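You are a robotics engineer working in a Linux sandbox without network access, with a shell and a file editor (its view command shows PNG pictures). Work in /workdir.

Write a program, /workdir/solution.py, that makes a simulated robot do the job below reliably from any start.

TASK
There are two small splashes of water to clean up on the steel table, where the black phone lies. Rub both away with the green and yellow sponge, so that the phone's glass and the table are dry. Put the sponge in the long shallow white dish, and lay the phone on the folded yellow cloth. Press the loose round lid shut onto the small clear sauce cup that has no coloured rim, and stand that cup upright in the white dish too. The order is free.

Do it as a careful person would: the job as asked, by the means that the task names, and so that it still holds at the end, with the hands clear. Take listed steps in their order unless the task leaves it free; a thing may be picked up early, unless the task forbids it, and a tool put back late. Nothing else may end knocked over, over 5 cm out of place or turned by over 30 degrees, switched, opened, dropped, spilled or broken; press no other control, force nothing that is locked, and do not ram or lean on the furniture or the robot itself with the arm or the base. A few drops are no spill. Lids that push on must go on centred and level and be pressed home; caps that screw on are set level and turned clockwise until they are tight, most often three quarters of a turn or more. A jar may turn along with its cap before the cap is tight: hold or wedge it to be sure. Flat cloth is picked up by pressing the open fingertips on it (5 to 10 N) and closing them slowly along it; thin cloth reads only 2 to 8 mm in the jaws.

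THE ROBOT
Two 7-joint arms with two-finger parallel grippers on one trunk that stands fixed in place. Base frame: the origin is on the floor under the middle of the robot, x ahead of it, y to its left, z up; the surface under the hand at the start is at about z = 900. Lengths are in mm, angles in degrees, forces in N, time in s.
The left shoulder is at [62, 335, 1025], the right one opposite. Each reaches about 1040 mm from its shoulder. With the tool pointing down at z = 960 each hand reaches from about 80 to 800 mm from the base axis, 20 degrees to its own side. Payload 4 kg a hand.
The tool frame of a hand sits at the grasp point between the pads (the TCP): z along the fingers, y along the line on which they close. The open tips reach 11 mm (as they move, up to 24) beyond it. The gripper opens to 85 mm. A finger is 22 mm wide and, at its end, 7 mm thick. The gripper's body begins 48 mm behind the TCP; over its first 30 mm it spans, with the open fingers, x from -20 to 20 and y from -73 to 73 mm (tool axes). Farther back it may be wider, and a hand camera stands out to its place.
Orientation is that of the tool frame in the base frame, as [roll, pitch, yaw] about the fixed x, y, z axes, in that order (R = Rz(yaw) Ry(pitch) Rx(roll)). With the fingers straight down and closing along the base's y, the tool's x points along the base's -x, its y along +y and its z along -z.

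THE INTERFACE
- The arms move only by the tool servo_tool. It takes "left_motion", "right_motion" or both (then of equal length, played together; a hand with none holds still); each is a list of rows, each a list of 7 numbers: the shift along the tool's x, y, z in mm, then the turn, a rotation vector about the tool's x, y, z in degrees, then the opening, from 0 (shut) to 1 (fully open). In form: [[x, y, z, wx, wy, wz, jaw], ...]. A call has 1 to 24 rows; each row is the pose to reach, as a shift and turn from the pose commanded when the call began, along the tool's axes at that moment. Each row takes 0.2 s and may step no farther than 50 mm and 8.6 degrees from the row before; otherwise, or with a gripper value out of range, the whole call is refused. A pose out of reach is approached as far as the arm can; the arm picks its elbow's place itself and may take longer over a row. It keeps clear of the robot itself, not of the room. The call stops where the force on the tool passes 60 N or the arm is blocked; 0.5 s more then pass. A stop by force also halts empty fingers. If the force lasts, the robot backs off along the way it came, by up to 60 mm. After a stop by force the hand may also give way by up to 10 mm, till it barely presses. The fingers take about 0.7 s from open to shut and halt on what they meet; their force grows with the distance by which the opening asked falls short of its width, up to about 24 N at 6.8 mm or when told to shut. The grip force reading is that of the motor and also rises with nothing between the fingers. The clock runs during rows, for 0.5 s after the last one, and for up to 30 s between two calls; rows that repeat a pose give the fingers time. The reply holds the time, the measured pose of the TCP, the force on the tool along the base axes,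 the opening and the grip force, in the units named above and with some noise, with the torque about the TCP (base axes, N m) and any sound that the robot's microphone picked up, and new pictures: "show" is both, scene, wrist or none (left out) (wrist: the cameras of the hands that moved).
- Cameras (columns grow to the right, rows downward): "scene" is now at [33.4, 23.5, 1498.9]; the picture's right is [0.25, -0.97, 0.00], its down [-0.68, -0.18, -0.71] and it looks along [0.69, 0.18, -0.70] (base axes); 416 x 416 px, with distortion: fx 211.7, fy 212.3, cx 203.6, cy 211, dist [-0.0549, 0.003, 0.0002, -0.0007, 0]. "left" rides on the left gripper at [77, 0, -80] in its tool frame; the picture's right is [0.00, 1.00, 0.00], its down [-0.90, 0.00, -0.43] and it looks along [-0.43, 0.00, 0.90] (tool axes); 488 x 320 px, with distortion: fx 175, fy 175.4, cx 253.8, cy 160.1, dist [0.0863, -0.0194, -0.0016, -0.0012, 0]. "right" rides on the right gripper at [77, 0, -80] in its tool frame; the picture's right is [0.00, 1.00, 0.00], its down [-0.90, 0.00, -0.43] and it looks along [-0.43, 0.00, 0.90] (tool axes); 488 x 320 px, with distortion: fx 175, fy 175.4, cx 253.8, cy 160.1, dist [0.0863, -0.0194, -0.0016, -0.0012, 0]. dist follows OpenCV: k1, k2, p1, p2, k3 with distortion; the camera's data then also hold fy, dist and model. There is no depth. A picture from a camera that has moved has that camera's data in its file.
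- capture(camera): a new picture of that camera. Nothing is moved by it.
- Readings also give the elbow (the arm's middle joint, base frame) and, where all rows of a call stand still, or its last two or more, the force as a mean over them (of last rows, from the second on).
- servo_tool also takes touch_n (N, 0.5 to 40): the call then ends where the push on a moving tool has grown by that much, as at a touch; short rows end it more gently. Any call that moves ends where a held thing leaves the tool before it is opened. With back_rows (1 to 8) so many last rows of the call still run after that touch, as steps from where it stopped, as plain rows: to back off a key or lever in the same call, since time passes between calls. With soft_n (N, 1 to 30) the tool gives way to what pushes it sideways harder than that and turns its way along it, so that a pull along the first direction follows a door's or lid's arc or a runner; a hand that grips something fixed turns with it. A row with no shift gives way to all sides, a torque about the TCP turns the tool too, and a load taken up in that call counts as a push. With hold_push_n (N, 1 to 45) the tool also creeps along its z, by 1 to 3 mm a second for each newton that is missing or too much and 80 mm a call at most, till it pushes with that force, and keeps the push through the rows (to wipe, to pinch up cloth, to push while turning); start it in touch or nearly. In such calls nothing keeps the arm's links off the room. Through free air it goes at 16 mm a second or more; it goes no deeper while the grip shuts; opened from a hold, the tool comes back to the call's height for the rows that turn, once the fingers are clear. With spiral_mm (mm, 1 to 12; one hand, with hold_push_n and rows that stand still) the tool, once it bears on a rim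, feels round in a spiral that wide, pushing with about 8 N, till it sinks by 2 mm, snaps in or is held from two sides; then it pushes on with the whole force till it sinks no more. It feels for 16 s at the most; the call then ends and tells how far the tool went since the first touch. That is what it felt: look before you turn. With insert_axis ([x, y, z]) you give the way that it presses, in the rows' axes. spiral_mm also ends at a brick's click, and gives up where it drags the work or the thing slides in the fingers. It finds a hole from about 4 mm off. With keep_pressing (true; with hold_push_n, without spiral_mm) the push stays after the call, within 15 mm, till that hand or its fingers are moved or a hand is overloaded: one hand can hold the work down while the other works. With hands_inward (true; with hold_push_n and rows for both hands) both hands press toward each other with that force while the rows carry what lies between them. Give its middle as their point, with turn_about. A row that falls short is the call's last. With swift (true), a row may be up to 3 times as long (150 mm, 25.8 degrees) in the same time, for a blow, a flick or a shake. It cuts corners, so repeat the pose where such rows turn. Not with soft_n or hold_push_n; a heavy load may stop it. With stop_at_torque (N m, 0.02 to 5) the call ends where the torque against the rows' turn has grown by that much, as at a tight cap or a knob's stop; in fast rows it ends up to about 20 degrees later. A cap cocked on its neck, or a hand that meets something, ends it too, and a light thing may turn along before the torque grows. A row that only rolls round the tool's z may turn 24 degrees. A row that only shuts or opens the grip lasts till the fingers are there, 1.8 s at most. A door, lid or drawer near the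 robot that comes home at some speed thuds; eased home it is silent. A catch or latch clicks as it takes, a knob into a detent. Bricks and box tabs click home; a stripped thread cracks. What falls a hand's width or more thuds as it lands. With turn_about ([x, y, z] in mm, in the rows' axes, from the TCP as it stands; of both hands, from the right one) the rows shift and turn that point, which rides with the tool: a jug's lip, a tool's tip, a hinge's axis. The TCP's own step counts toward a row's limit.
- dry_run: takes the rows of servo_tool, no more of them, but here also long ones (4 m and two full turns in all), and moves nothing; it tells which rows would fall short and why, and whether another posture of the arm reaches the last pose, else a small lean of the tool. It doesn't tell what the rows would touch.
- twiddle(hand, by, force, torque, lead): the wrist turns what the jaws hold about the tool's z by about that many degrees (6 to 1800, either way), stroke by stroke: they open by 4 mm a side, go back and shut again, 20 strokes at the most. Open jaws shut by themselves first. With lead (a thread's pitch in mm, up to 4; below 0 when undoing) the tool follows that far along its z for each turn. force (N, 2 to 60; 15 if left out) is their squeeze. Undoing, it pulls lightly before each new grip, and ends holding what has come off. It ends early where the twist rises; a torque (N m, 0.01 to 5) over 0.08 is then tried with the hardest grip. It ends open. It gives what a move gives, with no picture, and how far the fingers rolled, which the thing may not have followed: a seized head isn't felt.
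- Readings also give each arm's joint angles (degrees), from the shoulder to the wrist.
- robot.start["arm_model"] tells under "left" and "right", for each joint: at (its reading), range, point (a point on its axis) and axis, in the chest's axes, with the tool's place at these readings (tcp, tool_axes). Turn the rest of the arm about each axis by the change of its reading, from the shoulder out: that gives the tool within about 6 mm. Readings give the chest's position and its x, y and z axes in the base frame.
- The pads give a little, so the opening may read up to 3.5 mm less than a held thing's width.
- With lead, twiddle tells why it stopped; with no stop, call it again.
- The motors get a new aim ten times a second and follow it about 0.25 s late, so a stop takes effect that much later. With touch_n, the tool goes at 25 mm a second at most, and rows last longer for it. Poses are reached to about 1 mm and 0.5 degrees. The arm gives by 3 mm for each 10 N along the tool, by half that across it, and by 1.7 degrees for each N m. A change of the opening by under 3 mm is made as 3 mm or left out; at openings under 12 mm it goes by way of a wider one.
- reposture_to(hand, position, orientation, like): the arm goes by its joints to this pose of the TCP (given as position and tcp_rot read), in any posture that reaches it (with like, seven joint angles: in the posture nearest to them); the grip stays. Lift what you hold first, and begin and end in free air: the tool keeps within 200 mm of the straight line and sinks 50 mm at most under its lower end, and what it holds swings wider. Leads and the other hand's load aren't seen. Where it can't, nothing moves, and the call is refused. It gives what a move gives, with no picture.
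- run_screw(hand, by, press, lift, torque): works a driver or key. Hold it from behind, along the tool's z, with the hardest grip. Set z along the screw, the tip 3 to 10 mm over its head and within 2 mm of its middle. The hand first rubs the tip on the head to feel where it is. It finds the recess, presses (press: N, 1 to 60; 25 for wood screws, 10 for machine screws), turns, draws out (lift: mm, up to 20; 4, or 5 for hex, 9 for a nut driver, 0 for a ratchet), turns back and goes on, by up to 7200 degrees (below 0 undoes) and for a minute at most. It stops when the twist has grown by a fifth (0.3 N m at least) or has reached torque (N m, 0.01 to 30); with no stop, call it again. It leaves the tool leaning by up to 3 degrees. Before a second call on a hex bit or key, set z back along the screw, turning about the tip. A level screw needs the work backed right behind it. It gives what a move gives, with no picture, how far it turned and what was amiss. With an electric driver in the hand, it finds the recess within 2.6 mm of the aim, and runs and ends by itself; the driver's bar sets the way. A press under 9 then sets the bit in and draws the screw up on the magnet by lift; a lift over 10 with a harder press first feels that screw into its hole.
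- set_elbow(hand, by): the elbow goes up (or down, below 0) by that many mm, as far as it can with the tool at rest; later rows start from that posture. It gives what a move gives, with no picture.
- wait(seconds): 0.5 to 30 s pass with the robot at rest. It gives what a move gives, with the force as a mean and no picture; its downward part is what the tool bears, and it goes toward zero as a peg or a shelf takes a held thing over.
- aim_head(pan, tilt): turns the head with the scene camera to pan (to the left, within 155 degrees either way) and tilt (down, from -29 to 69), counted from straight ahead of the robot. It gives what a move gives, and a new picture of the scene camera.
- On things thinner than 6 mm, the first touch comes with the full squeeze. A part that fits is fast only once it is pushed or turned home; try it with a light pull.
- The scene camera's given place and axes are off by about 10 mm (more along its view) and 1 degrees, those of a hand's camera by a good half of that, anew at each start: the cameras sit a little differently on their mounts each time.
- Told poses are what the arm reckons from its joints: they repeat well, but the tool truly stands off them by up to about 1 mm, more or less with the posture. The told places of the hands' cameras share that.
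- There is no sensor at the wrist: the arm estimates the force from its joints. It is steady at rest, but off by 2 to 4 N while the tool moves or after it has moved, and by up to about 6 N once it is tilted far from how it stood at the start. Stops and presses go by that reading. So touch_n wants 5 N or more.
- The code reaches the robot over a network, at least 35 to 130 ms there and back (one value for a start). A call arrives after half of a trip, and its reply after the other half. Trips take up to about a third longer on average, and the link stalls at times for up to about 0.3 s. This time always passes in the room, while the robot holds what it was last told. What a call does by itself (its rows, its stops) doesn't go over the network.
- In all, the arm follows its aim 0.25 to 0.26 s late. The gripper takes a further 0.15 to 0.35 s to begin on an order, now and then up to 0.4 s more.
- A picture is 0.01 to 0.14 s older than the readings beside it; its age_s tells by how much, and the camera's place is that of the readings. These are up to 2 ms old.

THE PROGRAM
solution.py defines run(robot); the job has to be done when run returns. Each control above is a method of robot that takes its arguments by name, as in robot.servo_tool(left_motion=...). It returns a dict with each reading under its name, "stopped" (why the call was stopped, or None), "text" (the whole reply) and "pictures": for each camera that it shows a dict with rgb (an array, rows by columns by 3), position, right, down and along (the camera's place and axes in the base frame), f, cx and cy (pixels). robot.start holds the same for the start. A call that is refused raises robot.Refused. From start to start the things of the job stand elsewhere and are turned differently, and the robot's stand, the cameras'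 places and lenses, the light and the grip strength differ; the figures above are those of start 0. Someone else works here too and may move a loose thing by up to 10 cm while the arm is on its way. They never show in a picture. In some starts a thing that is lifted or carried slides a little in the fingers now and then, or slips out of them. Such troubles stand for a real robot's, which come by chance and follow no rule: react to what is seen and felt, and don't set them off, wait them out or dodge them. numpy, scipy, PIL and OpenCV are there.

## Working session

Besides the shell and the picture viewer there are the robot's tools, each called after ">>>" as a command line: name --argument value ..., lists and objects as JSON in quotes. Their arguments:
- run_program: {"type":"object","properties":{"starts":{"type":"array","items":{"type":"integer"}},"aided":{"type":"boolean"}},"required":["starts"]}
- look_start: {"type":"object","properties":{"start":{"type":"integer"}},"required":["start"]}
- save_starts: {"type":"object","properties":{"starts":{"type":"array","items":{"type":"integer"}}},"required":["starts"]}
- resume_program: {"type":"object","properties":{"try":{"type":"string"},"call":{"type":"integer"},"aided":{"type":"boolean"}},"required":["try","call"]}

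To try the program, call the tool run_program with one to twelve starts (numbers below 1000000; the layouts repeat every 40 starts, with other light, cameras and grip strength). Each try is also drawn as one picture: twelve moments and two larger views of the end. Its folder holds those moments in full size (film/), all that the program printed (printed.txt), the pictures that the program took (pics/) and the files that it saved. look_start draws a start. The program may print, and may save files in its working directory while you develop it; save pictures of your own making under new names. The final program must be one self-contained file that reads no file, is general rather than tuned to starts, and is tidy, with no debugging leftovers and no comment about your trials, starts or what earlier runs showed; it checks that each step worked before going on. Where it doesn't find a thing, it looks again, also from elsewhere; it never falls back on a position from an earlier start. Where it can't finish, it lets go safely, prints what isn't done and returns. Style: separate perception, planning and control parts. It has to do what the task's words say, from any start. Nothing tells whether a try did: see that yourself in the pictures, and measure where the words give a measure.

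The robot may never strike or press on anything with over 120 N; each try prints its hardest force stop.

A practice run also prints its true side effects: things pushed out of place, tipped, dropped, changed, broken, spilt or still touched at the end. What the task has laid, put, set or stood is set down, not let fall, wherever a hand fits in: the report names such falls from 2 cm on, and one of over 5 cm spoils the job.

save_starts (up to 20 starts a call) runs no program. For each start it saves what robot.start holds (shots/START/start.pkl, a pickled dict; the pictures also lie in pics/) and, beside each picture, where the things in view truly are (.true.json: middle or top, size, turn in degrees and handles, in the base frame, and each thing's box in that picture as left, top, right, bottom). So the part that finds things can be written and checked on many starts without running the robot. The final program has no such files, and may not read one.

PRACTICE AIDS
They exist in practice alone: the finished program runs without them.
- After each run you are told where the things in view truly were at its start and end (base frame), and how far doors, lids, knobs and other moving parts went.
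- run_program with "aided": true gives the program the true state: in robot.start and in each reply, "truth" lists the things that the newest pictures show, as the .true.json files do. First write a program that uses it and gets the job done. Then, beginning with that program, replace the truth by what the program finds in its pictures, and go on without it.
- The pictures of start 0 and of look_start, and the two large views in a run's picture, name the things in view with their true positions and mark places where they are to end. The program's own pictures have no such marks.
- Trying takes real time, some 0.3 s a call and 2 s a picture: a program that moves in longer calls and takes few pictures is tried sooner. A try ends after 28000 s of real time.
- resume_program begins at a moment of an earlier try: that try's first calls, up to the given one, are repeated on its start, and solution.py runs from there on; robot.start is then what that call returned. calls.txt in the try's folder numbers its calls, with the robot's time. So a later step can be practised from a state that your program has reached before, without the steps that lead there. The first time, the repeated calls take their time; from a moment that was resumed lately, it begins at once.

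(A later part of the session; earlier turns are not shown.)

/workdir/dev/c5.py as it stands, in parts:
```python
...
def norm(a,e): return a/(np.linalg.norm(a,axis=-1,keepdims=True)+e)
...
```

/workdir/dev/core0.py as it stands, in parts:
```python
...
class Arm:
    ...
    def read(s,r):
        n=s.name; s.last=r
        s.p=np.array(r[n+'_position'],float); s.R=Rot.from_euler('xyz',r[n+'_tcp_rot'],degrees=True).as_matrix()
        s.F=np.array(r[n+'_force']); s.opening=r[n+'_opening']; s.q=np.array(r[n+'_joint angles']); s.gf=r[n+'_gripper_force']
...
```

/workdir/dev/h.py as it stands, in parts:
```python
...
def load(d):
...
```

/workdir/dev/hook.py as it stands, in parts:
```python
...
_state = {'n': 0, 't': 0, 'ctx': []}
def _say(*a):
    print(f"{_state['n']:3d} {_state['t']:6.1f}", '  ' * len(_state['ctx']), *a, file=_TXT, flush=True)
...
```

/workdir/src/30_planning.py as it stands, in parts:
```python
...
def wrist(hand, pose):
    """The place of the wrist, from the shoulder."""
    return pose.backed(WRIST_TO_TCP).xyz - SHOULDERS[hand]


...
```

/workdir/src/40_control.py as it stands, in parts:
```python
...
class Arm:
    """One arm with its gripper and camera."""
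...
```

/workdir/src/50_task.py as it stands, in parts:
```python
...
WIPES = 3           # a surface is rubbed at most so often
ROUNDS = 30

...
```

View /workdir/runs/031_start1059/film.png

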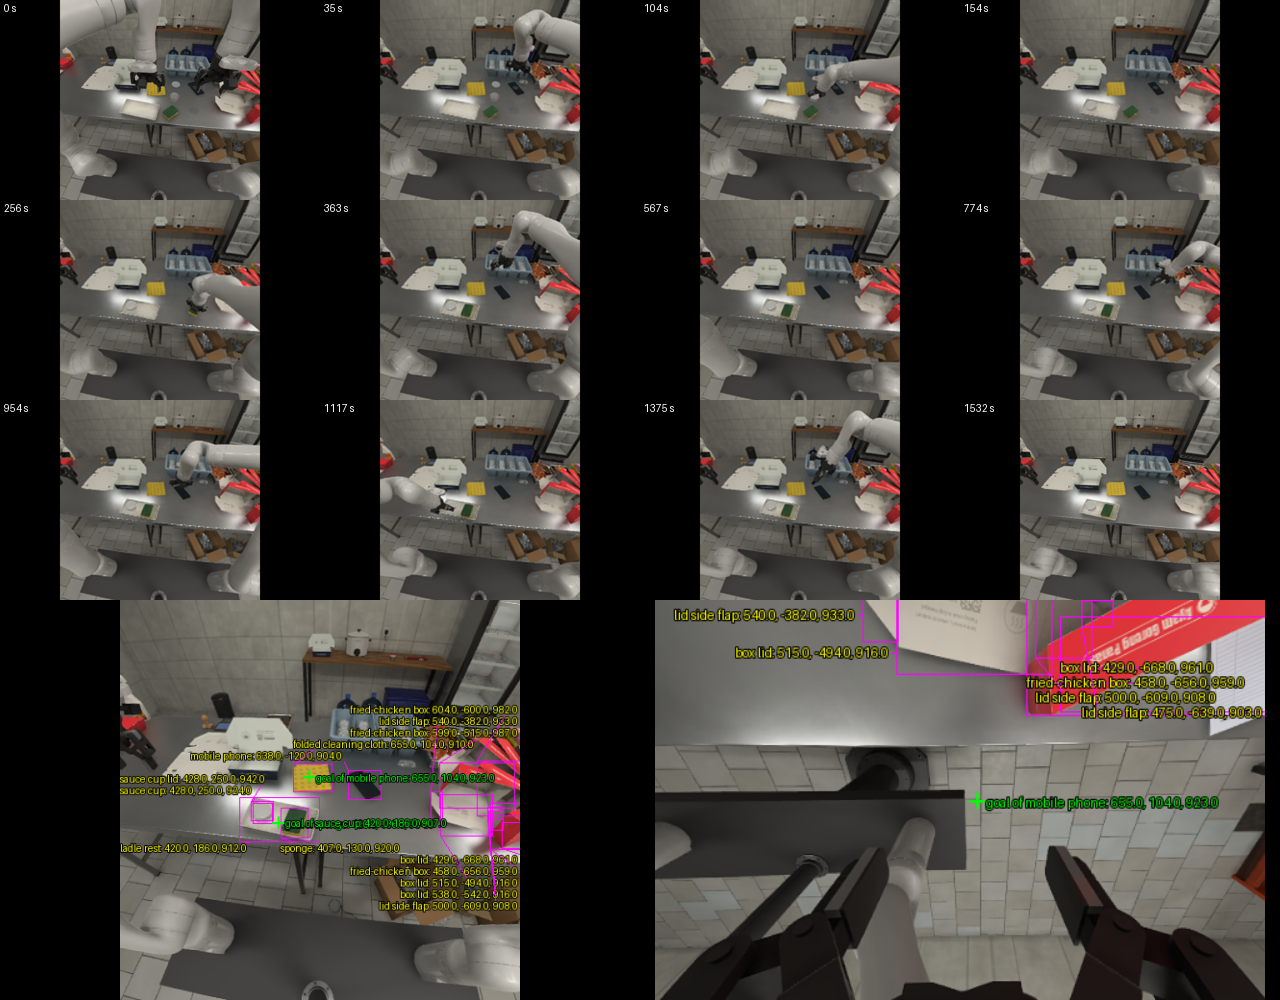

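```bash
cd /workdir; cat dev/build.sh; cat dev/hook.py 2>/dev/null | head -120; ls dev
```

```text
#!/bin/bash
cd /workdir; cat src/*.py > solution.py
[ "$1" = final ] || sed '/^#FAULTS/r dev/faults.py' dev/hook.py >> solution.py
python -c "import ast;ast.parse(open('solution.py').read())"; wc -l solution.py


# ---------------- development hook (not part of the final file) ----------------
import pickle, traceback, sys, time as _time
np.set_printoptions(suppress=True, linewidth=200, precision=1)
_EXTRA_WET = False
_LOG = []; _TXT = open('trace.txt', 'w'); _TRUTH = {}
_NAMES = {'sponge':'sponge','phone':'mobile phone','dish':'ladle rest','lid':'sauce cup lid','cup':'sauce cup','cloth':'folded cleaning cloth','shut cup':'sauce cup lid'}
_state = {'n': 0, 't': 0, 'ctx': []}
def _say(*a):
    print(f"{_state['n']:3d} {_state['t']:6.1f}", '  ' * len(_state['ctx']), *a, file=_TXT, flush=True)
def _desc(th):
    if th is None: return 'None'
    s = f"{th.shape.name} {th.xy} yaw {th.yaw:.0f} base {th.base:.1f} s={th.score:.2f}"
    t = _TRUTH.get(_NAMES.get(th.shape.name))
    if t: s += f" err {th.xy - t['centre'][:2]} z {t['centre'][2]} tilt {t.get('tilt')}"
    return s
class _Robot:
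    def __init__(s, r): s.r = r; s.start = r.start; s.Refused = r.Refused
    def __getattr__(s, name):
        def call(**kw):
            rep = getattr(s.r, name)(**kw); _state['n'] += 1
            if rep.get('time') is not None: _state['t'] = rep['time']
            for t in rep.get('truth', []) or []:
                if 'centre' in t:
                    o = _TRUTH.get(t['name'])
                    if o and np.linalg.norm(np.array(o['centre']) - t['centre']) > 3 and t['name'] in _NAMES.values():
                        _say('   truth moved', t['name'], o['centre'], '->', t['centre'], t.get('tilt', ''))
                    _TRUTH[t['name']] = t
            s.last = rep
            if name == 'servo_tool':
                h = 'left' if 'left_motion' in kw else 'right'
                ex = [l for l in rep['text'].split('\n') if l and not l.startswith(('left', 'right', 'chest', 'head', 'time'))]
                if ex or rep['stopped'] or 'touch_n' in kw or _state['ctx'][-1:] in (['fit_lid'], ['rub'], ['press_lid'], ['pull_free']):
                    _say('.', h[0], np.array(rep[h + '_position']), 'F', np.array(rep[h + '_force']), 'w', rep[h + '_opening'], rep['stopped'] or '', [e[:150] for e in ex if not e.lower().startswith('stopped')] or '')
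            return rep
        return call
_JOB = []
_init = Job.__init__
def _init2(self, robot): _init(self, robot); _JOB.append(self)
Job.__init__ = _init2
def _HOLD():
    h = _JOB[0].hold
    return h and (h.shape.name, h.hand, h.lean, h.offset, h.rise, h.turn)
def _THINGS(): return {t.shape.name: (t.xy, t.yaw, t.base) for t in _JOB[0].scene.things.values()}
_look = Arm.look
def _logged_look(self, mount):
    v = _look(self, mount); rep = self.robot.last
    pic = dict(rep['pictures'][self.hand]); del pic['rgb']
    _LOG.append(dict(n=_state['n'], hand=self.hand, pic=pic, pose=(self.pose.xyz, self.pose.heading, self.pose.lean), tool=self.tool, opening=self.opening, mount=mount, ctx=list(_state['ctx']), hold=_HOLD(), things=_THINGS(), truth=dict(_TRUTH)))
    return v
Arm.look = _logged_look
def _wrap(owner, name, show=None):
    f = owner[name] if isinstance(owner, dict) else getattr(owner, name, None)
    if f is None: return
    def g(*a, **k):
        if show is None: _say(name, *[x.name if isinstance(x, Shape) else _desc(x) if isinstance(x, Thing) else '' for x in a[1:]])
        _state['ctx'].append(name)
        try: r = f(*a, **k)
        except Exception as e:
            if not getattr(e, 'told', 0): _say('!!', repr(e)); e.told = 1
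            raise
        finally: _state['ctx'].pop()
        if show: _say(name, '->', show(r, *a))
        return r
    if isinstance(owner, dict): owner[name] = g
    else: setattr(owner, name, g)
for _n in 'take_stock confirm_splash shut_cup fit_lid press_lid stow_cup wipe_up rub rub_table rub_phone check_dry stow_phone check pick pull_free bring set_aside set_down let_go inspect'.split(): _wrap(Job, _n)
_wrap(Job, 'lower', lambda r, *a: r if r is None else round(r, 1))
_wrap(Scene, 'match', lambda r, *a: _desc(r))
_wrap(Scene, 'first_survey', lambda r, s, v: f"{s.mounts} " + ' | '.join(_desc(t) for t in s.things.values()))
_wrap(globals(), 'see_hold', lambda r, v, h, p: r and f"off {r.offset} turn {r.turn:.1f} w {v.opening} " + _desc(r.thing(p)))
_wrap(globals(), 'wetness', lambda r, v, s, o: f'{s.shape.name} {r:.2f}')
_wrap(Job, 'line_up', lambda r, *a: f"{r[0].hand} lean {r[0].lean} heading {r[1].heading:.0f} stretch {np.linalg.norm(wrist(r[0].hand, r[1])):.0f}")
_wrap(globals(), 'find_splash', lambda r, *a: _desc(r))
_wrap(Scene, 'has_moved', lambda r, *a: r)
if _EXTRA_WET:
    _cs = Job.confirm_splash
    def _cs2(self, views):
        _cs(self, views); _state['ctx'].append('wetphone'); v = self.close_views(self.scene[PHONE]); self.scene.update(v, PHONE); wetness(v, self.scene[PHONE], []); _state['ctx'].pop()
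    Job.confirm_splash = _cs2
_FAULTS = {}
#FAULTS
_F = {}
_carry = Hands.carry
def _carry2(self, place):
    f = _F.get(self.hold.shape.name)
    if f:
        f[0] -= 1
        if f[0] == 0:
            level = max(carry_level(self.scene, self.held(), place), place.base + 12); self.lift(level)
            over = untwisted(self.hold.hand, self.hold.pose(replace(place, base=level))); a = self.arm
            mid = a.pose.toward(over, f[1]); mid = mid.shifted(at_height(f[2] if len(f) > 2 else (0, 0), 0.0)); a.move(mid, step=24.0)
            keep = a.asked; a.grip(FULL_OPENING); a.move(a.pose.shifted(25 * UP)); a.grip(keep); a.lost_hold = True
            _say('FAULT dropped'); raise Trouble('injected drop')
    return _carry(self, place)
Hands.carry = _carry2
_read0 = Arm._read
def _read2(self, reply):
    _read0(self, reply)
    if _F.get('deaf'): self.snapped = False
Arm._read = _read2
_press0 = Arm.press
def _press2(self, force, depth):
    if _F.get('weak') and _state['ctx'][-1:] == ['fit_lid']: force = min(force, 5.0)
    return _press0(self, force, depth)
Arm.press = _press2
_run = run
def run(robot):
    t0 = _time.process_time()
    for t in robot.start.get('truth', []) or []:
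        if t['name'] == 'sponge' and 'centre' in t: _F.update(_FAULTS.get(tuple(round(c) for c in t['centre'][:2]), {}))
    _say('faults', _F)
    try: _run(_Robot(robot))
    except Exception: _say(traceback.format_exc()); print('CRASH', traceback.format_exc()[-400:])
    _say('end, cpu', round(_time.process_time() - t0))
    pickle.dump(_LOG, open('log.pkl', 'wb'))
L.py
build.sh
c1.py
c2.py
c3.py
c4.py
c5.py
c6.py
core0.py
ctx.sh
e1.py
e2.py
e3.py
e4.py
e5.py
e6.py
e7.py
e8.py
ed.py
es.py
ev.py
faults.py
final_v1.py
h.py
health.py
hook.py
kin.py
m1.png
m2.png
mont.py
p1.py
pl.py
sheet.py
show.py
sub.py
t1.py
t2.py
t3.py
t4.py
tab.py
tab2.py
tr.sh
v.png
v2.png
v3.py
v4.py
vis0.py
w1.py
w2.py
w3.py
x1.py
x2.py
```

```bash
cd /workdir; python3 - <<'E'
import json,glob
fs=sorted(glob.glob('runs/031_start1059/pics/*.json'))
for f in fs:
    n=int(f.split('/')[-1][:3])
    if 140<=n<=260:
        d=json.load(open(f))
        print(f.split('/')[-1], d.get('position'), d.get('along'), d.get('right'))
E
```

```text
142_right.json [733.4, -235.9, 1071.1] [-0.0933, -0.023, -0.9953] [0.2569, -0.9665, -0.0017]
152_right.json [494.2, -220.7, 1070.4] [-0.0816, 0.0524, -0.9953] [-0.499, -0.8666, -0.0048]
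161_right.json [493.9, -220.5, 1070.1] [-0.08, 0.0545, -0.9953] [-0.4993, -0.8664, -0.0074]
170_right.json [494.6, -219.3, 1070.9] [-0.0834, 0.0465, -0.9954] [-0.4987, -0.8669, 0.0013]
173_right.json [449.0, 130.5, 1077.1] [-0.0914, 0.0106, -0.9958] [-0.1196, -0.9929, 0.0005]
175_right.json [446.9, 125.3, 1077.7] [-0.0913, 0.0122, -0.9958] [-0.1199, -0.9928, -0.0012]
182_right.json [423.9, 127.7, 1105.6] [-0.0987, 0.0114, -0.9951] [-0.1236, -0.9923, 0.0009]
184_right.json [450.1, -207.6, 1079.0] [0.0018, 0.0008, -1.0] [0.3132, -0.9497, -0.0002]
186_right.json [432.5, -152.9, 1105.5] [0.0086, -0.0025, -1.0] [0.0027, -1.0, 0.0025]
188_right.json [467.7, -260.7, 1105.6] [-0.0028, 0.0074, -1.0] [0.5956, -0.8032, -0.0076]
190_right.json [685.3, -247.9, 1108.0] [0.003, 0.0026, -1.0] [0.1384, -0.9904, -0.0021]
192_right.json [677.7, -191.7, 1135.5] [-0.0011, -0.0015, -1.0] [-0.1771, -0.9842, 0.0017]
195_right.json [693.6, -301.1, 1135.4] [0.0028, 0.0032, -1.0] [0.4442, -0.8959, -0.0016]
197_right.json [704.1, -242.4, 1088.3] [0.0095, 0.0069, -1.0] [0.4382, -0.8989, -0.0021]
199_right.json [714.0, -238.4, 1065.4] [0.009, 0.0072, -1.0] [0.4387, -0.8986, -0.0025]
202_right.json [731.8, -229.4, 1024.8] [0.0074, 0.0074, -1.0] [0.439, -0.8985, -0.0033]
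205_right.json [731.4, -228.4, 1059.7] [0.0111, -0.0006, -1.0] [0.4386, -0.8987, 0.0053]
213_right.json [641.7, -118.0, 1088.6] [0.0054, 0.0092, -1.0] [0.4985, -0.8669, -0.0053]
216_left.json [397.6, 366.1, 1227.9] [-0.0014, 0.0084, -1.0] [0.1708, -0.9853, -0.0086]
219_left.json [566.6, 319.9, 1230.2] [0.0081, -0.0017, -1.0] [0.507, -0.8619, 0.0056]
221_left.json [657.2, 106.3, 1227.4] [-0.001, 0.0039, -1.0] [-0.4245, -0.9054, -0.0031]
223_left.json [508.9, 46.1, 1227.9] [0.0017, 0.0053, -1.0] [-0.9644, -0.2645, -0.003]
225_left.json [367.5, 158.0, 1229.1] [-0.0003, -0.0021, -1.0] [-0.343, -0.9393, 0.0021]
228_right.json [417.1, -181.1, 1229.8] [-0.0032, -0.0032, -1.0] [-0.1712, -0.9852, 0.0038]
230_right.json [607.2, -202.1, 1229.3] [-0.0006, 0.0075, -1.0] [-0.4216, -0.9067, -0.0065]
233_right.json [665.1, -40.7, 1231.3] [0.0065, -0.0005, -1.0] [0.5016, -0.8651, 0.0037]
235_right.json [526.9, 7.6, 1230.3] [-0.0011, -0.0034, -1.0] [0.9673, -0.2539, -0.0002]
237_right.json [385.9, -11.6, 1229.9] [0.0022, 0.0037, -1.0] [0.4219, -0.9067, -0.0025]
240_left.json [417.3, 255.5, 1078.5] [0.0012, 0.0052, -1.0] [-0.2126, -0.9771, -0.0052]
244_right.json [450.6, -207.9, 1079.1] [0.0014, 0.005, -1.0] [0.31, -0.9507, -0.0044]
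246_right.json [432.2, -154.2, 1105.8] [0.0056, -0.0035, -1.0] [0.001, -1.0, 0.0035]
248_right.json [466.5, -259.2, 1105.6] [0.0018, 0.0043, -1.0] [0.5982, -0.8014, -0.0024]
250_right.json [623.0, -126.1, 1107.8] [0.0025, 0.0049, -1.0] [0.3526, -0.9357, -0.0037]
252_right.json [605.0, -72.8, 1135.6] [-0.0013, 0.0021, -1.0] [0.0369, -0.9994, -0.0022]
254_right.json [642.4, -177.4, 1136.2] [-0.0001, 0.0011, -1.0] [0.6292, -0.7773, -0.0009]
256_right.json [640.8, -116.3, 1087.3] [0.0098, 0.006, -1.0] [0.4949, -0.869, -0.0004]
258_right.json [651.8, -111.8, 1064.5] [0.0089, 0.0061, -1.0] [0.4954, -0.8686, -0.0009]
```

```bash
cd /workdir; sed -i "s/^for _n in 'take_stock confirm_splash/for _n in 'carry take_stock confirm_splash/" dev/hook.py; cat >> dev/hook.py <<'E'
_move0 = Arm.move
def _move2(self, *w, **k):
    try: return _move0(self, *w, **k)
    except Trouble:
        rep = self.robot.last
        _say('MOVE FAILED to', w[-1], 'at', self.pose, 'stretch', np.linalg.norm(wrist(self.hand, w[-1])), 'joints', rep.get(self.hand + '_joint angles'), rep['text'][-600:])
        raise
Arm.move = _move2
E
dev/build.sh; cat dev/kin.py | head -60
```

```text
1770 solution.py
import numpy as np, pickle
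from scipy.spatial.transform import Rotation as Rot
d=pickle.load(open('shots/0/start.pkl','rb'))
for h in ['left','right']:
    m=d['arm_model'][h]
    P=np.array(m['point']); 
    print(h,np.linalg.norm(P[3]-P[1]),np.linalg.norm(P[5]-P[3]),np.linalg.norm(np.array(m['tcp'])-P[5]),np.linalg.norm(P[5]-P[1]))
for s in range(0,12):
    d=pickle.load(open(f'shots/{s}/start.pkl','rb'))
    for h in ['left','right']:
        p=d['pictures'][h]
        R=Rot.from_euler('xyz',d[h+'_tcp_rot'],degrees=True).as_matrix()
        print(s,h,np.round(R.T@(p['position']-np.array(d[h+'_position'])),1),np.round(R.T@p['along'],3),np.round(R.T@p['right'],3),p['f'],p['fy'],p['cx'],p['cy'],p['dist'], d[h+'_joint angles'])
```

>>> resume_program --try "031_start1059" --call 183 --aided true

```text
start 1059: the program ran to its end; ended at 1459 s after 476 calls; force stops 0; side effects: none; picture: runs/032_start1059/film.png
truly, at the start (base frame, mm): sponge middle [416.0, -29.0, 916.0]; ladle rest top [420.0, 186.0, 904.0], turned 173.0 degrees; sauce cup middle [557.0, -55.0, 920.0], turned -3.0 degrees; ladle rest middle [420.0, 186.0, 912.0], turned 173.0 degrees; mobile phone middle [700.0, -244.0, 904.0], turned -64.0 degrees; folded cleaning cloth middle [655.0, 104.0, 910.0], turned 100.0 degrees; lid side flap middle [540.0, -382.0, 933.0], turned to 15.7 degrees (shut 104.0, open 0.0)
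truly, at the end (base frame, mm): sponge middle [378.0, 154.0, 920.0]; ladle rest top [393.0, 194.0, 904.0], turned 160.0 degrees; sauce cup middle [419.0, 252.0, 924.0], turned 21.0 degrees; ladle rest middle [393.0, 194.0, 912.0], turned 160.0 degrees; mobile phone middle [682.0, 128.0, 925.0], turned -54.0 degrees; folded cleaning cloth middle [688.0, 131.0, 910.0], turned 85.0 degrees; box lid middle [429.0, -668.0, 961.0], turned to 98.4 degrees (shut 98.0, open 0.0); fried-chicken box middle [458.0, -656.0, 959.0], turned -67.0 degrees; box lid middle [515.0, -494.0, 916.0], turned to 7.8 degrees (shut 98.0, open 0.0); fried-chicken box middle [599.0, -515.0, 987.0], turned 80.0 degrees; lid side flap middle [540.0, -382.0, 933.0], turned to 15.7 degrees (shut 104.0, open 0.0); box lid middle [538.0, -542.0, 916.0], turned to 9.8 degrees (shut 98.0, open 0.0); lid side flap middle [500.0, -609.0, 908.0], turned to 1.3 degrees (shut 104.0, open 0.0); sauce cup lid middle [419.0, 252.0, 942.0], turned -50.0 degrees; lid side flap middle [475.0, -639.0, 903.0], turned to 3.6 degrees (shut 104.0, open 0.0); fried-chicken box middle [604.0, -600.0, 982.0], turned 54.0 degrees
truly, parts that move: lid side flap turns from 104 (shut) to 0 (open) degrees: 15.7 at the start, 15.7 to 15.7 on the way, 15.7 at the end; corner tab turns from 89 (shut) to 0 (open) degrees: 0 at the start, 0 to 0 on the way, 0 at the end; corner tab turns from 88 (shut) to 0 (open) degrees: 0 at the start, 0 to 0 on the way, 0 at the end; front wall panel turns from 83 (shut) to 0 (open) degrees: 0 at the start, 0 to 0 on the way, 0 at the end; front wall panel turns from 82 (shut) to 0 (open) degrees: 0 at the start, 0 to 0 on the way, 0 at the end; lid side flap turns from 104 (shut) to 0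 (open) degrees: 15.7 at the start, 15.7 to 15.7 on the way, 15.7 at the end; box lid turns from 98 (shut) to 0 (open) degrees: 7.8 at the start, 7.8 to 7.8 on the way, 7.8 at the end; box lid turns from 98 (shut) to 0 (open) degrees: 98.4 at the start, 98.4 to 98.4 on the way, 98.4 at the end
Trouble: the splash on the table was not found.
Trouble: the splash on the table was not found.
Trouble: the splash on the table was not found.
Trouble: the splash on the table was not found.
Trouble: the lid was not found.
```

>>> run_program --starts '[1059]' --aided true

```text
start 1059: the program ran to its end; ended at 1586 s after 926 calls; force stops 0; side effects: none; picture: runs/033_start1059/film.png
truly, at the start (base frame, mm): sponge middle [416.0, -29.0, 916.0]; ladle rest top [420.0, 186.0, 904.0], turned 173.0 degrees; sauce cup middle [557.0, -55.0, 920.0], turned -3.0 degrees; ladle rest middle [420.0, 186.0, 912.0], turned 173.0 degrees; mobile phone middle [700.0, -244.0, 904.0], turned -64.0 degrees; folded cleaning cloth middle [655.0, 104.0, 910.0], turned 100.0 degrees; lid side flap middle [540.0, -382.0, 933.0], turned to 15.7 degrees (shut 104.0, open 0.0)
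truly, at the end (base frame, mm): sponge middle [408.0, 131.0, 920.0]; ladle rest top [420.0, 186.0, 904.0], turned 173.0 degrees; sauce cup middle [429.0, 252.0, 924.0], turned 33.0 degrees; ladle rest middle [420.0, 186.0, 912.0], turned 173.0 degrees; mobile phone middle [639.0, -121.0, 904.0], turned -60.0 degrees; folded cleaning cloth middle [655.0, 104.0, 910.0], turned 100.0 degrees; box lid middle [429.0, -668.0, 961.0], turned to 98.4 degrees (shut 98.0, open 0.0); fried-chicken box middle [458.0, -656.0, 959.0], turned -67.0 degrees; box lid middle [515.0, -494.0, 916.0], turned to 7.8 degrees (shut 98.0, open 0.0); fried-chicken box middle [599.0, -515.0, 987.0], turned 80.0 degrees; lid side flap middle [540.0, -382.0, 933.0], turned to 15.7 degrees (shut 104.0, open 0.0); box lid middle [538.0, -542.0, 916.0], turned to 9.8 degrees (shut 98.0, open 0.0); lid side flap middle [500.0, -609.0, 908.0], turned to 1.3 degrees (shut 104.0, open 0.0); sauce cup lid middle [429.0, 252.0, 942.0], turned -37.0 degrees; lid side flap middle [475.0, -639.0, 903.0], turned to 3.6 degrees (shut 104.0, open 0.0); fried-chicken box middle [604.0, -600.0, 982.0], turned 54.0 degrees
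truly, parts that move: lid side flap turns from 104 (shut) to 0 (open) degrees: 15.7 at the start, 15.7 to 15.7 on the way, 15.7 at the end; corner tab turns from 89 (shut) to 0 (open) degrees: 0 at the start, 0 to 0 on the way, 0 at the end; corner tab turns from 88 (shut) to 0 (open) degrees: 0 at the start, 0 to 0 on the way, 0 at the end; front wall panel turns from 83 (shut) to 0 (open) degrees: 0 at the start, 0 to 0 on the way, 0 at the end; front wall panel turns from 82 (shut) to 0 (open) degrees: 0 at the start, 0 to 0 on the way, 0 at the end; lid side flap turns from 104 (shut) to 0 (open) degrees: 15.7 at the start, 15.7 to 15.7 on the way, 15.7 at the end; box lid turns from 98 (shut) to 0 (open) degrees: 7.8 at the start, 7.8 to 7.8 on the way, 7.8 at the end; box lid turns from 98 (shut) to 0 (open) degrees: 98.4 at the start, 98.4 to 98.4 on the way, 98.4 at the end
Trouble: the right arm did not arrive (out of reach).
Trouble: the right arm did not arrive (out of reach).
Trouble: the right arm did not arrive (out of reach).
Trouble: the right arm did not arrive (out of reach).
Trouble: the right arm did not arrive (out of reach).
Trouble: the right arm did not arrive (out of reach).
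Trouble: the right arm did not arrive (out of reach).
Trouble: the right arm did not arrive (out of reach).
Trouble: the right arm did not arrive (out of reach).
Trouble: the right arm did not arrive (out of reach).
Trouble: the right arm did not arrive (out of reach).
Trouble: the right arm did not arrive (out of reach).
Trouble: the right arm did not arrive (out of reach).
Trouble: the right arm did not arrive (out of reach).
Not done: the phone is not on the cloth.
Not done: the result is not checked.
```

```bash
cd /workdir; n=$(grep -n "stow_phone" runs/033_start1059/trace.txt | head -1 | cut -d: -f1); sed -n "$n,+62p" runs/033_start1059/trace.txt | cut -c1-330
```

```text
155  310.7  stow_phone
155  310.7    check_dry splash
161  319.0      wetness -> splash 0.20
161  319.0    check_dry phone
167  325.7      match -> phone [ 701.4 -244.2] yaw 26 base 900.0 s=0.94 err [ 1.4 -0.2] z 904.0 tilt 0
167  325.7      wetness -> phone 0.09
167  325.7    pick phone 
169  327.7        match -> phone [ 701.5 -243.7] yaw 26 base 900.0 s=0.95 err [1.5 0.3] z 904.0 tilt 0
171  328.8        match -> phone [ 701.6 -244. ] yaw 26 base 900.0 s=0.95 err [1.6 0. ] z 904.0 tilt 0
171  328.8      line_up -> right lean 26.0 heading 26 stretch 547
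172  331.3      . r [ 699.4 -245.4  925.6] F [0.9 0.8 1.8] w 85.0  
173  332.7      . r [ 702.4 -243.1  919.2] F [-0.2  1.1  0.8] w 85.0  
174  332.7      match -> phone [ 701.9 -243.6] yaw 26 base 900.0 s=0.94 err [1.9 0.4] z 904.0 tilt 0
176  336.8         truth moved mobile phone [700.0, -244.0, 905.0] -> [700.0, -244.0, 940.0] 0
177  336.8      see_hold -> off [-0.2  0.1] turn -0.1 w 73.8 phone [ 701.9 -243. ] yaw 26 base 935.5 s=1.00 err [1.9 1. ] z 940.0 tilt 0
177  336.8    bring cloth 
177  336.8      carry phone [622.3  53.2] yaw 39 base 900.0 s=1.00 err [-77.7 297.2] z 940.0 tilt 0
178  340.7           truth moved mobile phone [700.0, -244.0, 940.0] -> [626.0, 35.0, 938.0] 1
178  340.7        MOVE FAILED to Pose(xyz=array([622.5,  53.3, 953.8]), heading=np.float64(38.701407235257406), lean=26.0) at Pose(xyz=array([628.1,  36.1, 952.9]), heading=37.76942970299521, lean=25.800557220630235) stretch 584.4500713697307 joints [175.5, -64.2, 93.2, 78.4, 79.9, 71.7, -38.1] ight_tcp_rot: [179.7, -25.8, 37.9]
right_force: [0.5, 1.7, 0.6]
right_ft_torque: [-0.18, 0.14, 0.04]
right_opening: 73.8
right_gripper_force: 38.7
right_joint angles: [175.5, -64.2, 93.2, 78.4, 79.9, 71.7, -38.1]
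right_elbow: [436.1, -346.9, 1213.9]
right hand out of reach, approached as far as the arm can: row 13 (row 13: joint 1 at its end (1 is at the shoulder); short by 18.0 mm and 1.0 degrees)
right joints allow a turn about the tool's z of: [130.0, -210.0]
chest position: [0.1, 0.1, 1024.8]
chest axes: [[1.0, 0.0, -0.0001], [0.0, 1.0, 0.0], [0.0001, 0.0, 1.0]]
head pan, tilt: [6.0, 49.5]
178  340.7        !! Trouble('the right arm did not arrive (out of reach)')
178  340.7  take_stock
178  340.7    let_go
178  340.7      set_aside
178  340.7        carry phone [ 640. -120.] yaw 30 base 900.0 s=1.00 err [  14. -155.] z 938.0 tilt 1
179  342.8             truth moved mobile phone [626.0, 35.0, 938.0] -> [637.0, -121.0, 939.0] 0
179  342.8        set_down phone [ 640. -120.] yaw 30 base 900.0 s=1.00 err [3. 1.] z 939.0 tilt 0
180  344.4               truth moved mobile phone [637.0, -121.0, 939.0] -> [638.0, -121.0, 913.0] 0
180  344.4            . r [ 640.8 -120.   928. ] F [-1.  -0.8  0.9] w 73.8  
181  347.4               truth moved mobile phone [638.0, -121.0, 913.0] -> [638.0, -121.0, 905.0] 0
181  347.4            . r [ 640.4 -120.1  919.2] F [-0.3  1.9  2.4] w 73.8 stopped in row 12 (right hand): the force on the tool changed by as much as was asked; the commanded pose now lies on the row's line, as far along as the tool got 
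181  347.4          lower -> 0.4
184  352.1          match -> phone [ 639.6 -120.1] yaw 30 base 900.0 s=0.95 err [1.6 0.9] z 904.0 tilt 0
206  385.8    match -> cloth [652.5 100.1] yaw 10 base 900.0 s=0.89 err [-2.5 -3.9] z 910.0 tilt 0
206  385.8    match -> dish [422.4 186.3] yaw 83 base 900.0 s=0.86 err [2.4 0.3] z 912.0 tilt 0
206  385.8    match -> sponge [408.6 130.5] yaw 172 base 904.0 s=0.88 err [ 0.6 -0.5] z 920.0 tilt None
206  385.8    match -> phone [ 638.8 -121. ] yaw 30 base 900.0 s=0.91 err [ 0.8 -0. ] z 904.0 tilt 0
206  385.8    inspect shut cup
209  399.8      match -> shut cup [432.7 251.5] yaw 0 base 904.0 s=0.64 err [ 3.7 -0.5] z 942.0 tilt 0
209  399.8  stow_phone
209  399.8    check_dry splash
216  412.0      wetness -> splash 0.10
216  412.0    check_dry phone
222  419.4      match -> phone [ 639.4 -120.7] yaw 30 base 900.0 s=0.94 err [1.4 0.3] z 904.0 tilt 0
222  419.4      wetness -> phone 0.13
222  419.4    pick phone 
224  421.6        match -> phone [ 639.5 -120.4] yaw 30 base 900.0 s=0.95 err [1.5 0.6] z 904.0 tilt 0
226  423.6        match -> phone [ 639.5 -120.4] yaw 30 base 900.0 s=0.95 err [1.5 0.6] z 904.0 tilt 0
226  423.6      line_up -> right lean 26.0 heading 30 stretch 513
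227  426.1      . r [ 637.1 -121.5  925.8] F [0.5 2.  0.7] w 85.0  
228  427.6      . r [ 640.2 -120.1  917.9] F [-0.6  2.5  1.4] w 85.0  
229  427.6      match -> phone [ 639.8 -120.2] yaw 30 base 900.0 s=0.93 err [1.8 0.8] z 904.0 tilt 0
231  431.9         truth moved mobile phone [638.0, -121.0, 904.0] -> [638.0, -121.0, 940.0] 0
```

```bash
cd /workdir; python3 - <<'E'
import pickle, numpy as np
d=pickle.load(open('shots/0/start.pkl','rb'))
for h in ('left','right'):
    print(h)
    for k,v in d['arm_model'][h].items(): print(' ',k,v)
print(d['text'])
for s in range(0,20):
    try: d=pickle.load(open(f'shots/{s}/start.pkl','rb'))
    except: continue
    print(s,d['left_joint angles'],d['right_joint angles'])
E
python3 - <<'E'
s=open('/workdir/dev/hook.py').read()
s=s.replace("""            s.last = rep
""","""            s.last = rep
            if name in ('servo_tool', 'reposture_to', 'set_elbow'):
                h = kw.get('hand') or ('left' if 'left_motion' in kw else 'right')
                print(_state['n'], name[:5], h, np.array(rep[h + '_position']), np.array(rep[h + '_tcp_rot']), 'J', np.array(rep[h + '_joint angles']), 'E', np.array(rep[h + '_elbow']), '/'.join(_state['ctx']), file=_JT, flush=True)
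""").replace("_LOG = [];", "_JT = open('joints.txt', 'w'); _LOG = [];")
open('/workdir/dev/hook.py','w').write(s)
E
sed -i 's/^ROUNDS = 30/ROUNDS = 30/' src/50_task.py; dev/build.sh; sed -i 's/^ROUNDS = 30/ROUNDS = 5/' solution.py
```

```text
left
  at [20.49, 4.93, -13.79, 75.49, 1.22, 99.72, 145.99]
  range [[-175.0, 175.0], [-126.0, 126.0], [-175.0, 175.0], [2.0, 145.0], [-175.0, 175.0], [-117.0, 117.0], [-175.0, 175.0]]
  point [[60.0, 330.0, -128.4], [61.9, 335.0, 0.0], [81.1, 334.7, 209.6], [94.4, 323.1, 419.3], [261.1, 202.8, 454.6], [347.5, 144.3, 472.5], [347.5, 144.2, 305.1]]
  axis [[0.0, 0.0, -1.0], [0.35, 0.9368, 0.0], [0.0805, -0.0301, 0.9963], [0.5624, 0.8266, -0.0205], [0.8169, -0.5516, 0.1688], [0.5595, 0.8288, 0.0005], [0.0003, 0.0004, -1.0]]
  slides [False, False, False, False, False, False, False]
  tcp [347.5, 144.2, 163.0]
  tool_axes [[-1.0, 0.0003, -0.0003], [0.0003, 1.0, 0.0004], [0.0003, 0.0004, -1.0]]
right
  at [4.76, 18.18, -32.99, 70.72, 9.79, 93.75, 144.26]
  range [[-175.0, 175.0], [-126.0, 126.0], [-175.0, 175.0], [2.0, 145.0], [-175.0, 175.0], [-117.0, 117.0], [-175.0, 175.0]]
  point [[60.0, -330.0, -128.4], [60.4, -335.4, 0.0], [126.4, -336.3, 199.9], [188.1, -325.8, 400.8], [353.1, -199.2, 415.8], [438.8, -137.3, 422.8], [438.8, -137.0, 255.4]]
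  axis [[0.0, 0.0, 1.0], [-0.0829, 0.9966, 0.0], [-0.311, -0.0259, -0.9501], [-0.585, 0.793, 0.1699], [-0.8097, -0.5831, -0.0666], [-0.5844, 0.8115, 0.0003], [-0.0007, -0.0009, 1.0]]
  slides [False, False, False, False, False, False, False]
  tcp [438.9, -136.9, 113.3]
  tool_axes [[-1.0, -0.0004, -0.0007], [-0.0004, 1.0, 0.0009], [0.0007, 0.0009, -1.0]]
time: 0.0
left_position: [347.6, 144.2, 1187.7]
left_tcp_rot: [180.0, 0.0, -180.0]
left_force: [0.0, 0.0, 0.0]
left_ft_torque: [0.0, 0.0, 0.0]
left_opening: 85.1
left_gripper_force: 0.1
left_joint angles: [20.5, 4.9, -13.8, 75.5, 1.2, 99.7, 146.0]
left_elbow: [93.8, 322.9, 1443.9]
right_position: [438.9, -136.9, 1138.0]
right_tcp_rot: [180.0, 0.0, 180.0]
right_force: [0.0, 0.0, 0.0]
right_ft_torque: [0.0, 0.0, 0.0]
right_opening: 85.1
right_gripper_force: 0.0
right_joint angles: [4.8, 18.2, -33.0, 70.7, 9.8, 93.8, 144.3]
right_elbow: [187.9, -326.1, 1425.9]
chest position: [0.1, -0.1, 1024.8]
chest axes: [[1.0, -0.0002, 0.0], [0.0002, 1.0, 0.0], [0.0, 0.0, 1.0]]
head pan, tilt: [14.7, 44.6]
0 [20.5, 4.9, -13.8, 75.5, 1.2, 99.7, 146.0] [4.8, 18.2, -33.0, 70.7, 9.8, 93.8, 144.3]
1 [27.1, 2.5, -3.3, 72.2, 0.2, 105.2, 149.6] [35.5, 9.9, -1.5, 65.9, 0.3, 104.3, 143.1]
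2 [29.4, 6.1, -5.1, 74.1, 0.5, 99.7, 145.5] [-4.5, 16.8, -40.3, 78.0, 10.7, 89.1, 145.2]
3 [8.2, 19.2, -29.9, 73.1, 9.4, 90.2, 143.3] [20.0, 1.1, -10.0, 81.0, 0.2, 97.9, 150.0]
4 [3.5, 15.0, -28.7, 78.1, 7.2, 88.7, 148.6] [31.1, 2.6, -0.3, 80.2, 0.0, 97.1, 148.6]
5 [1.2, 17.6, -35.7, 76.0, 10.1, 89.5, 144.4] [30.9, 3.8, -1.3, 75.8, 0.2, 100.3, 147.8]
6 [-1.3, 7.0, -21.4, 76.5, 2.7, 96.9, 160.4] [33.2, 6.4, -0.8, 69.9, 0.0, 103.6, 146.1]
7 [-33.4, 24.4, -80.3, 83.2, 24.0, 92.2, 134.9] [32.3, 4.9, -0.3, 71.8, 0.0, 103.3, 147.4]
8 [23.2, 6.5, -12.9, 77.3, 1.5, 96.4, 144.1] [30.7, 1.5, 0.8, 76.9, 0.0, 101.6, 150.2]
9 [1.4, 13.4, -29.0, 74.1, 6.5, 94.2, 150.9] [30.1, 3.8, -1.8, 73.9, 0.2, 102.3, 148.0]
10 [-12.3, 14.2, -44.5, 81.4, 9.9, 88.3, 148.4] [0.4, 18.0, -37.1, 75.7, 10.8, 89.7, 143.7]
11 [32.3, 3.1, 1.8, 71.2, -0.1, 105.7, 149.5] [33.9, 5.7, -0.1, 76.1, 0.1, 98.2, 146.2]
12 [24.5, 6.4, -11.1, 71.6, 1.2, 102.0, 144.8] [25.3, 0.5, -4.0, 80.9, 0.0, 98.5, 150.6]
13 [-4.0, 12.3, -32.6, 81.7, 6.6, 87.8, 151.8] [-3.9, 16.0, -38.6, 78.4, 9.9, 88.9, 146.3]
14 [-5.4, 5.3, -23.1, 82.4, 2.1, 92.8, 162.5] [1.0, 18.2, -36.7, 75.5, 10.7, 89.7, 143.7]
15 [26.6, 7.2, -9.3, 69.8, 1.2, 103.2, 144.4] [-16.0, 14.9, -50.3, 77.0, 11.4, 93.3, 147.4]
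16 [31.0, 8.1, -6.0, 77.0, 0.8, 94.8, 143.2] [33.8, 6.1, 0.1, 70.9, 0.1, 102.9, 146.3]
17 [-2.1, 5.8, -20.2, 87.9, 2.0, 86.7, 161.8] [-2.3, 15.4, -35.8, 78.7, 8.9, 88.9, 147.3]
18 [-0.8, 16.0, -35.7, 73.5, 9.3, 93.3, 146.7] [20.2, 2.0, -10.5, 80.2, 0.3, 97.8, 149.1]
19 [10.4, 19.8, -28.3, 71.9, 9.3, 90.5, 142.8] [-25.1, 18.8, -64.5, 81.8, 16.9, 89.8, 141.7]
1773 solution.py
```

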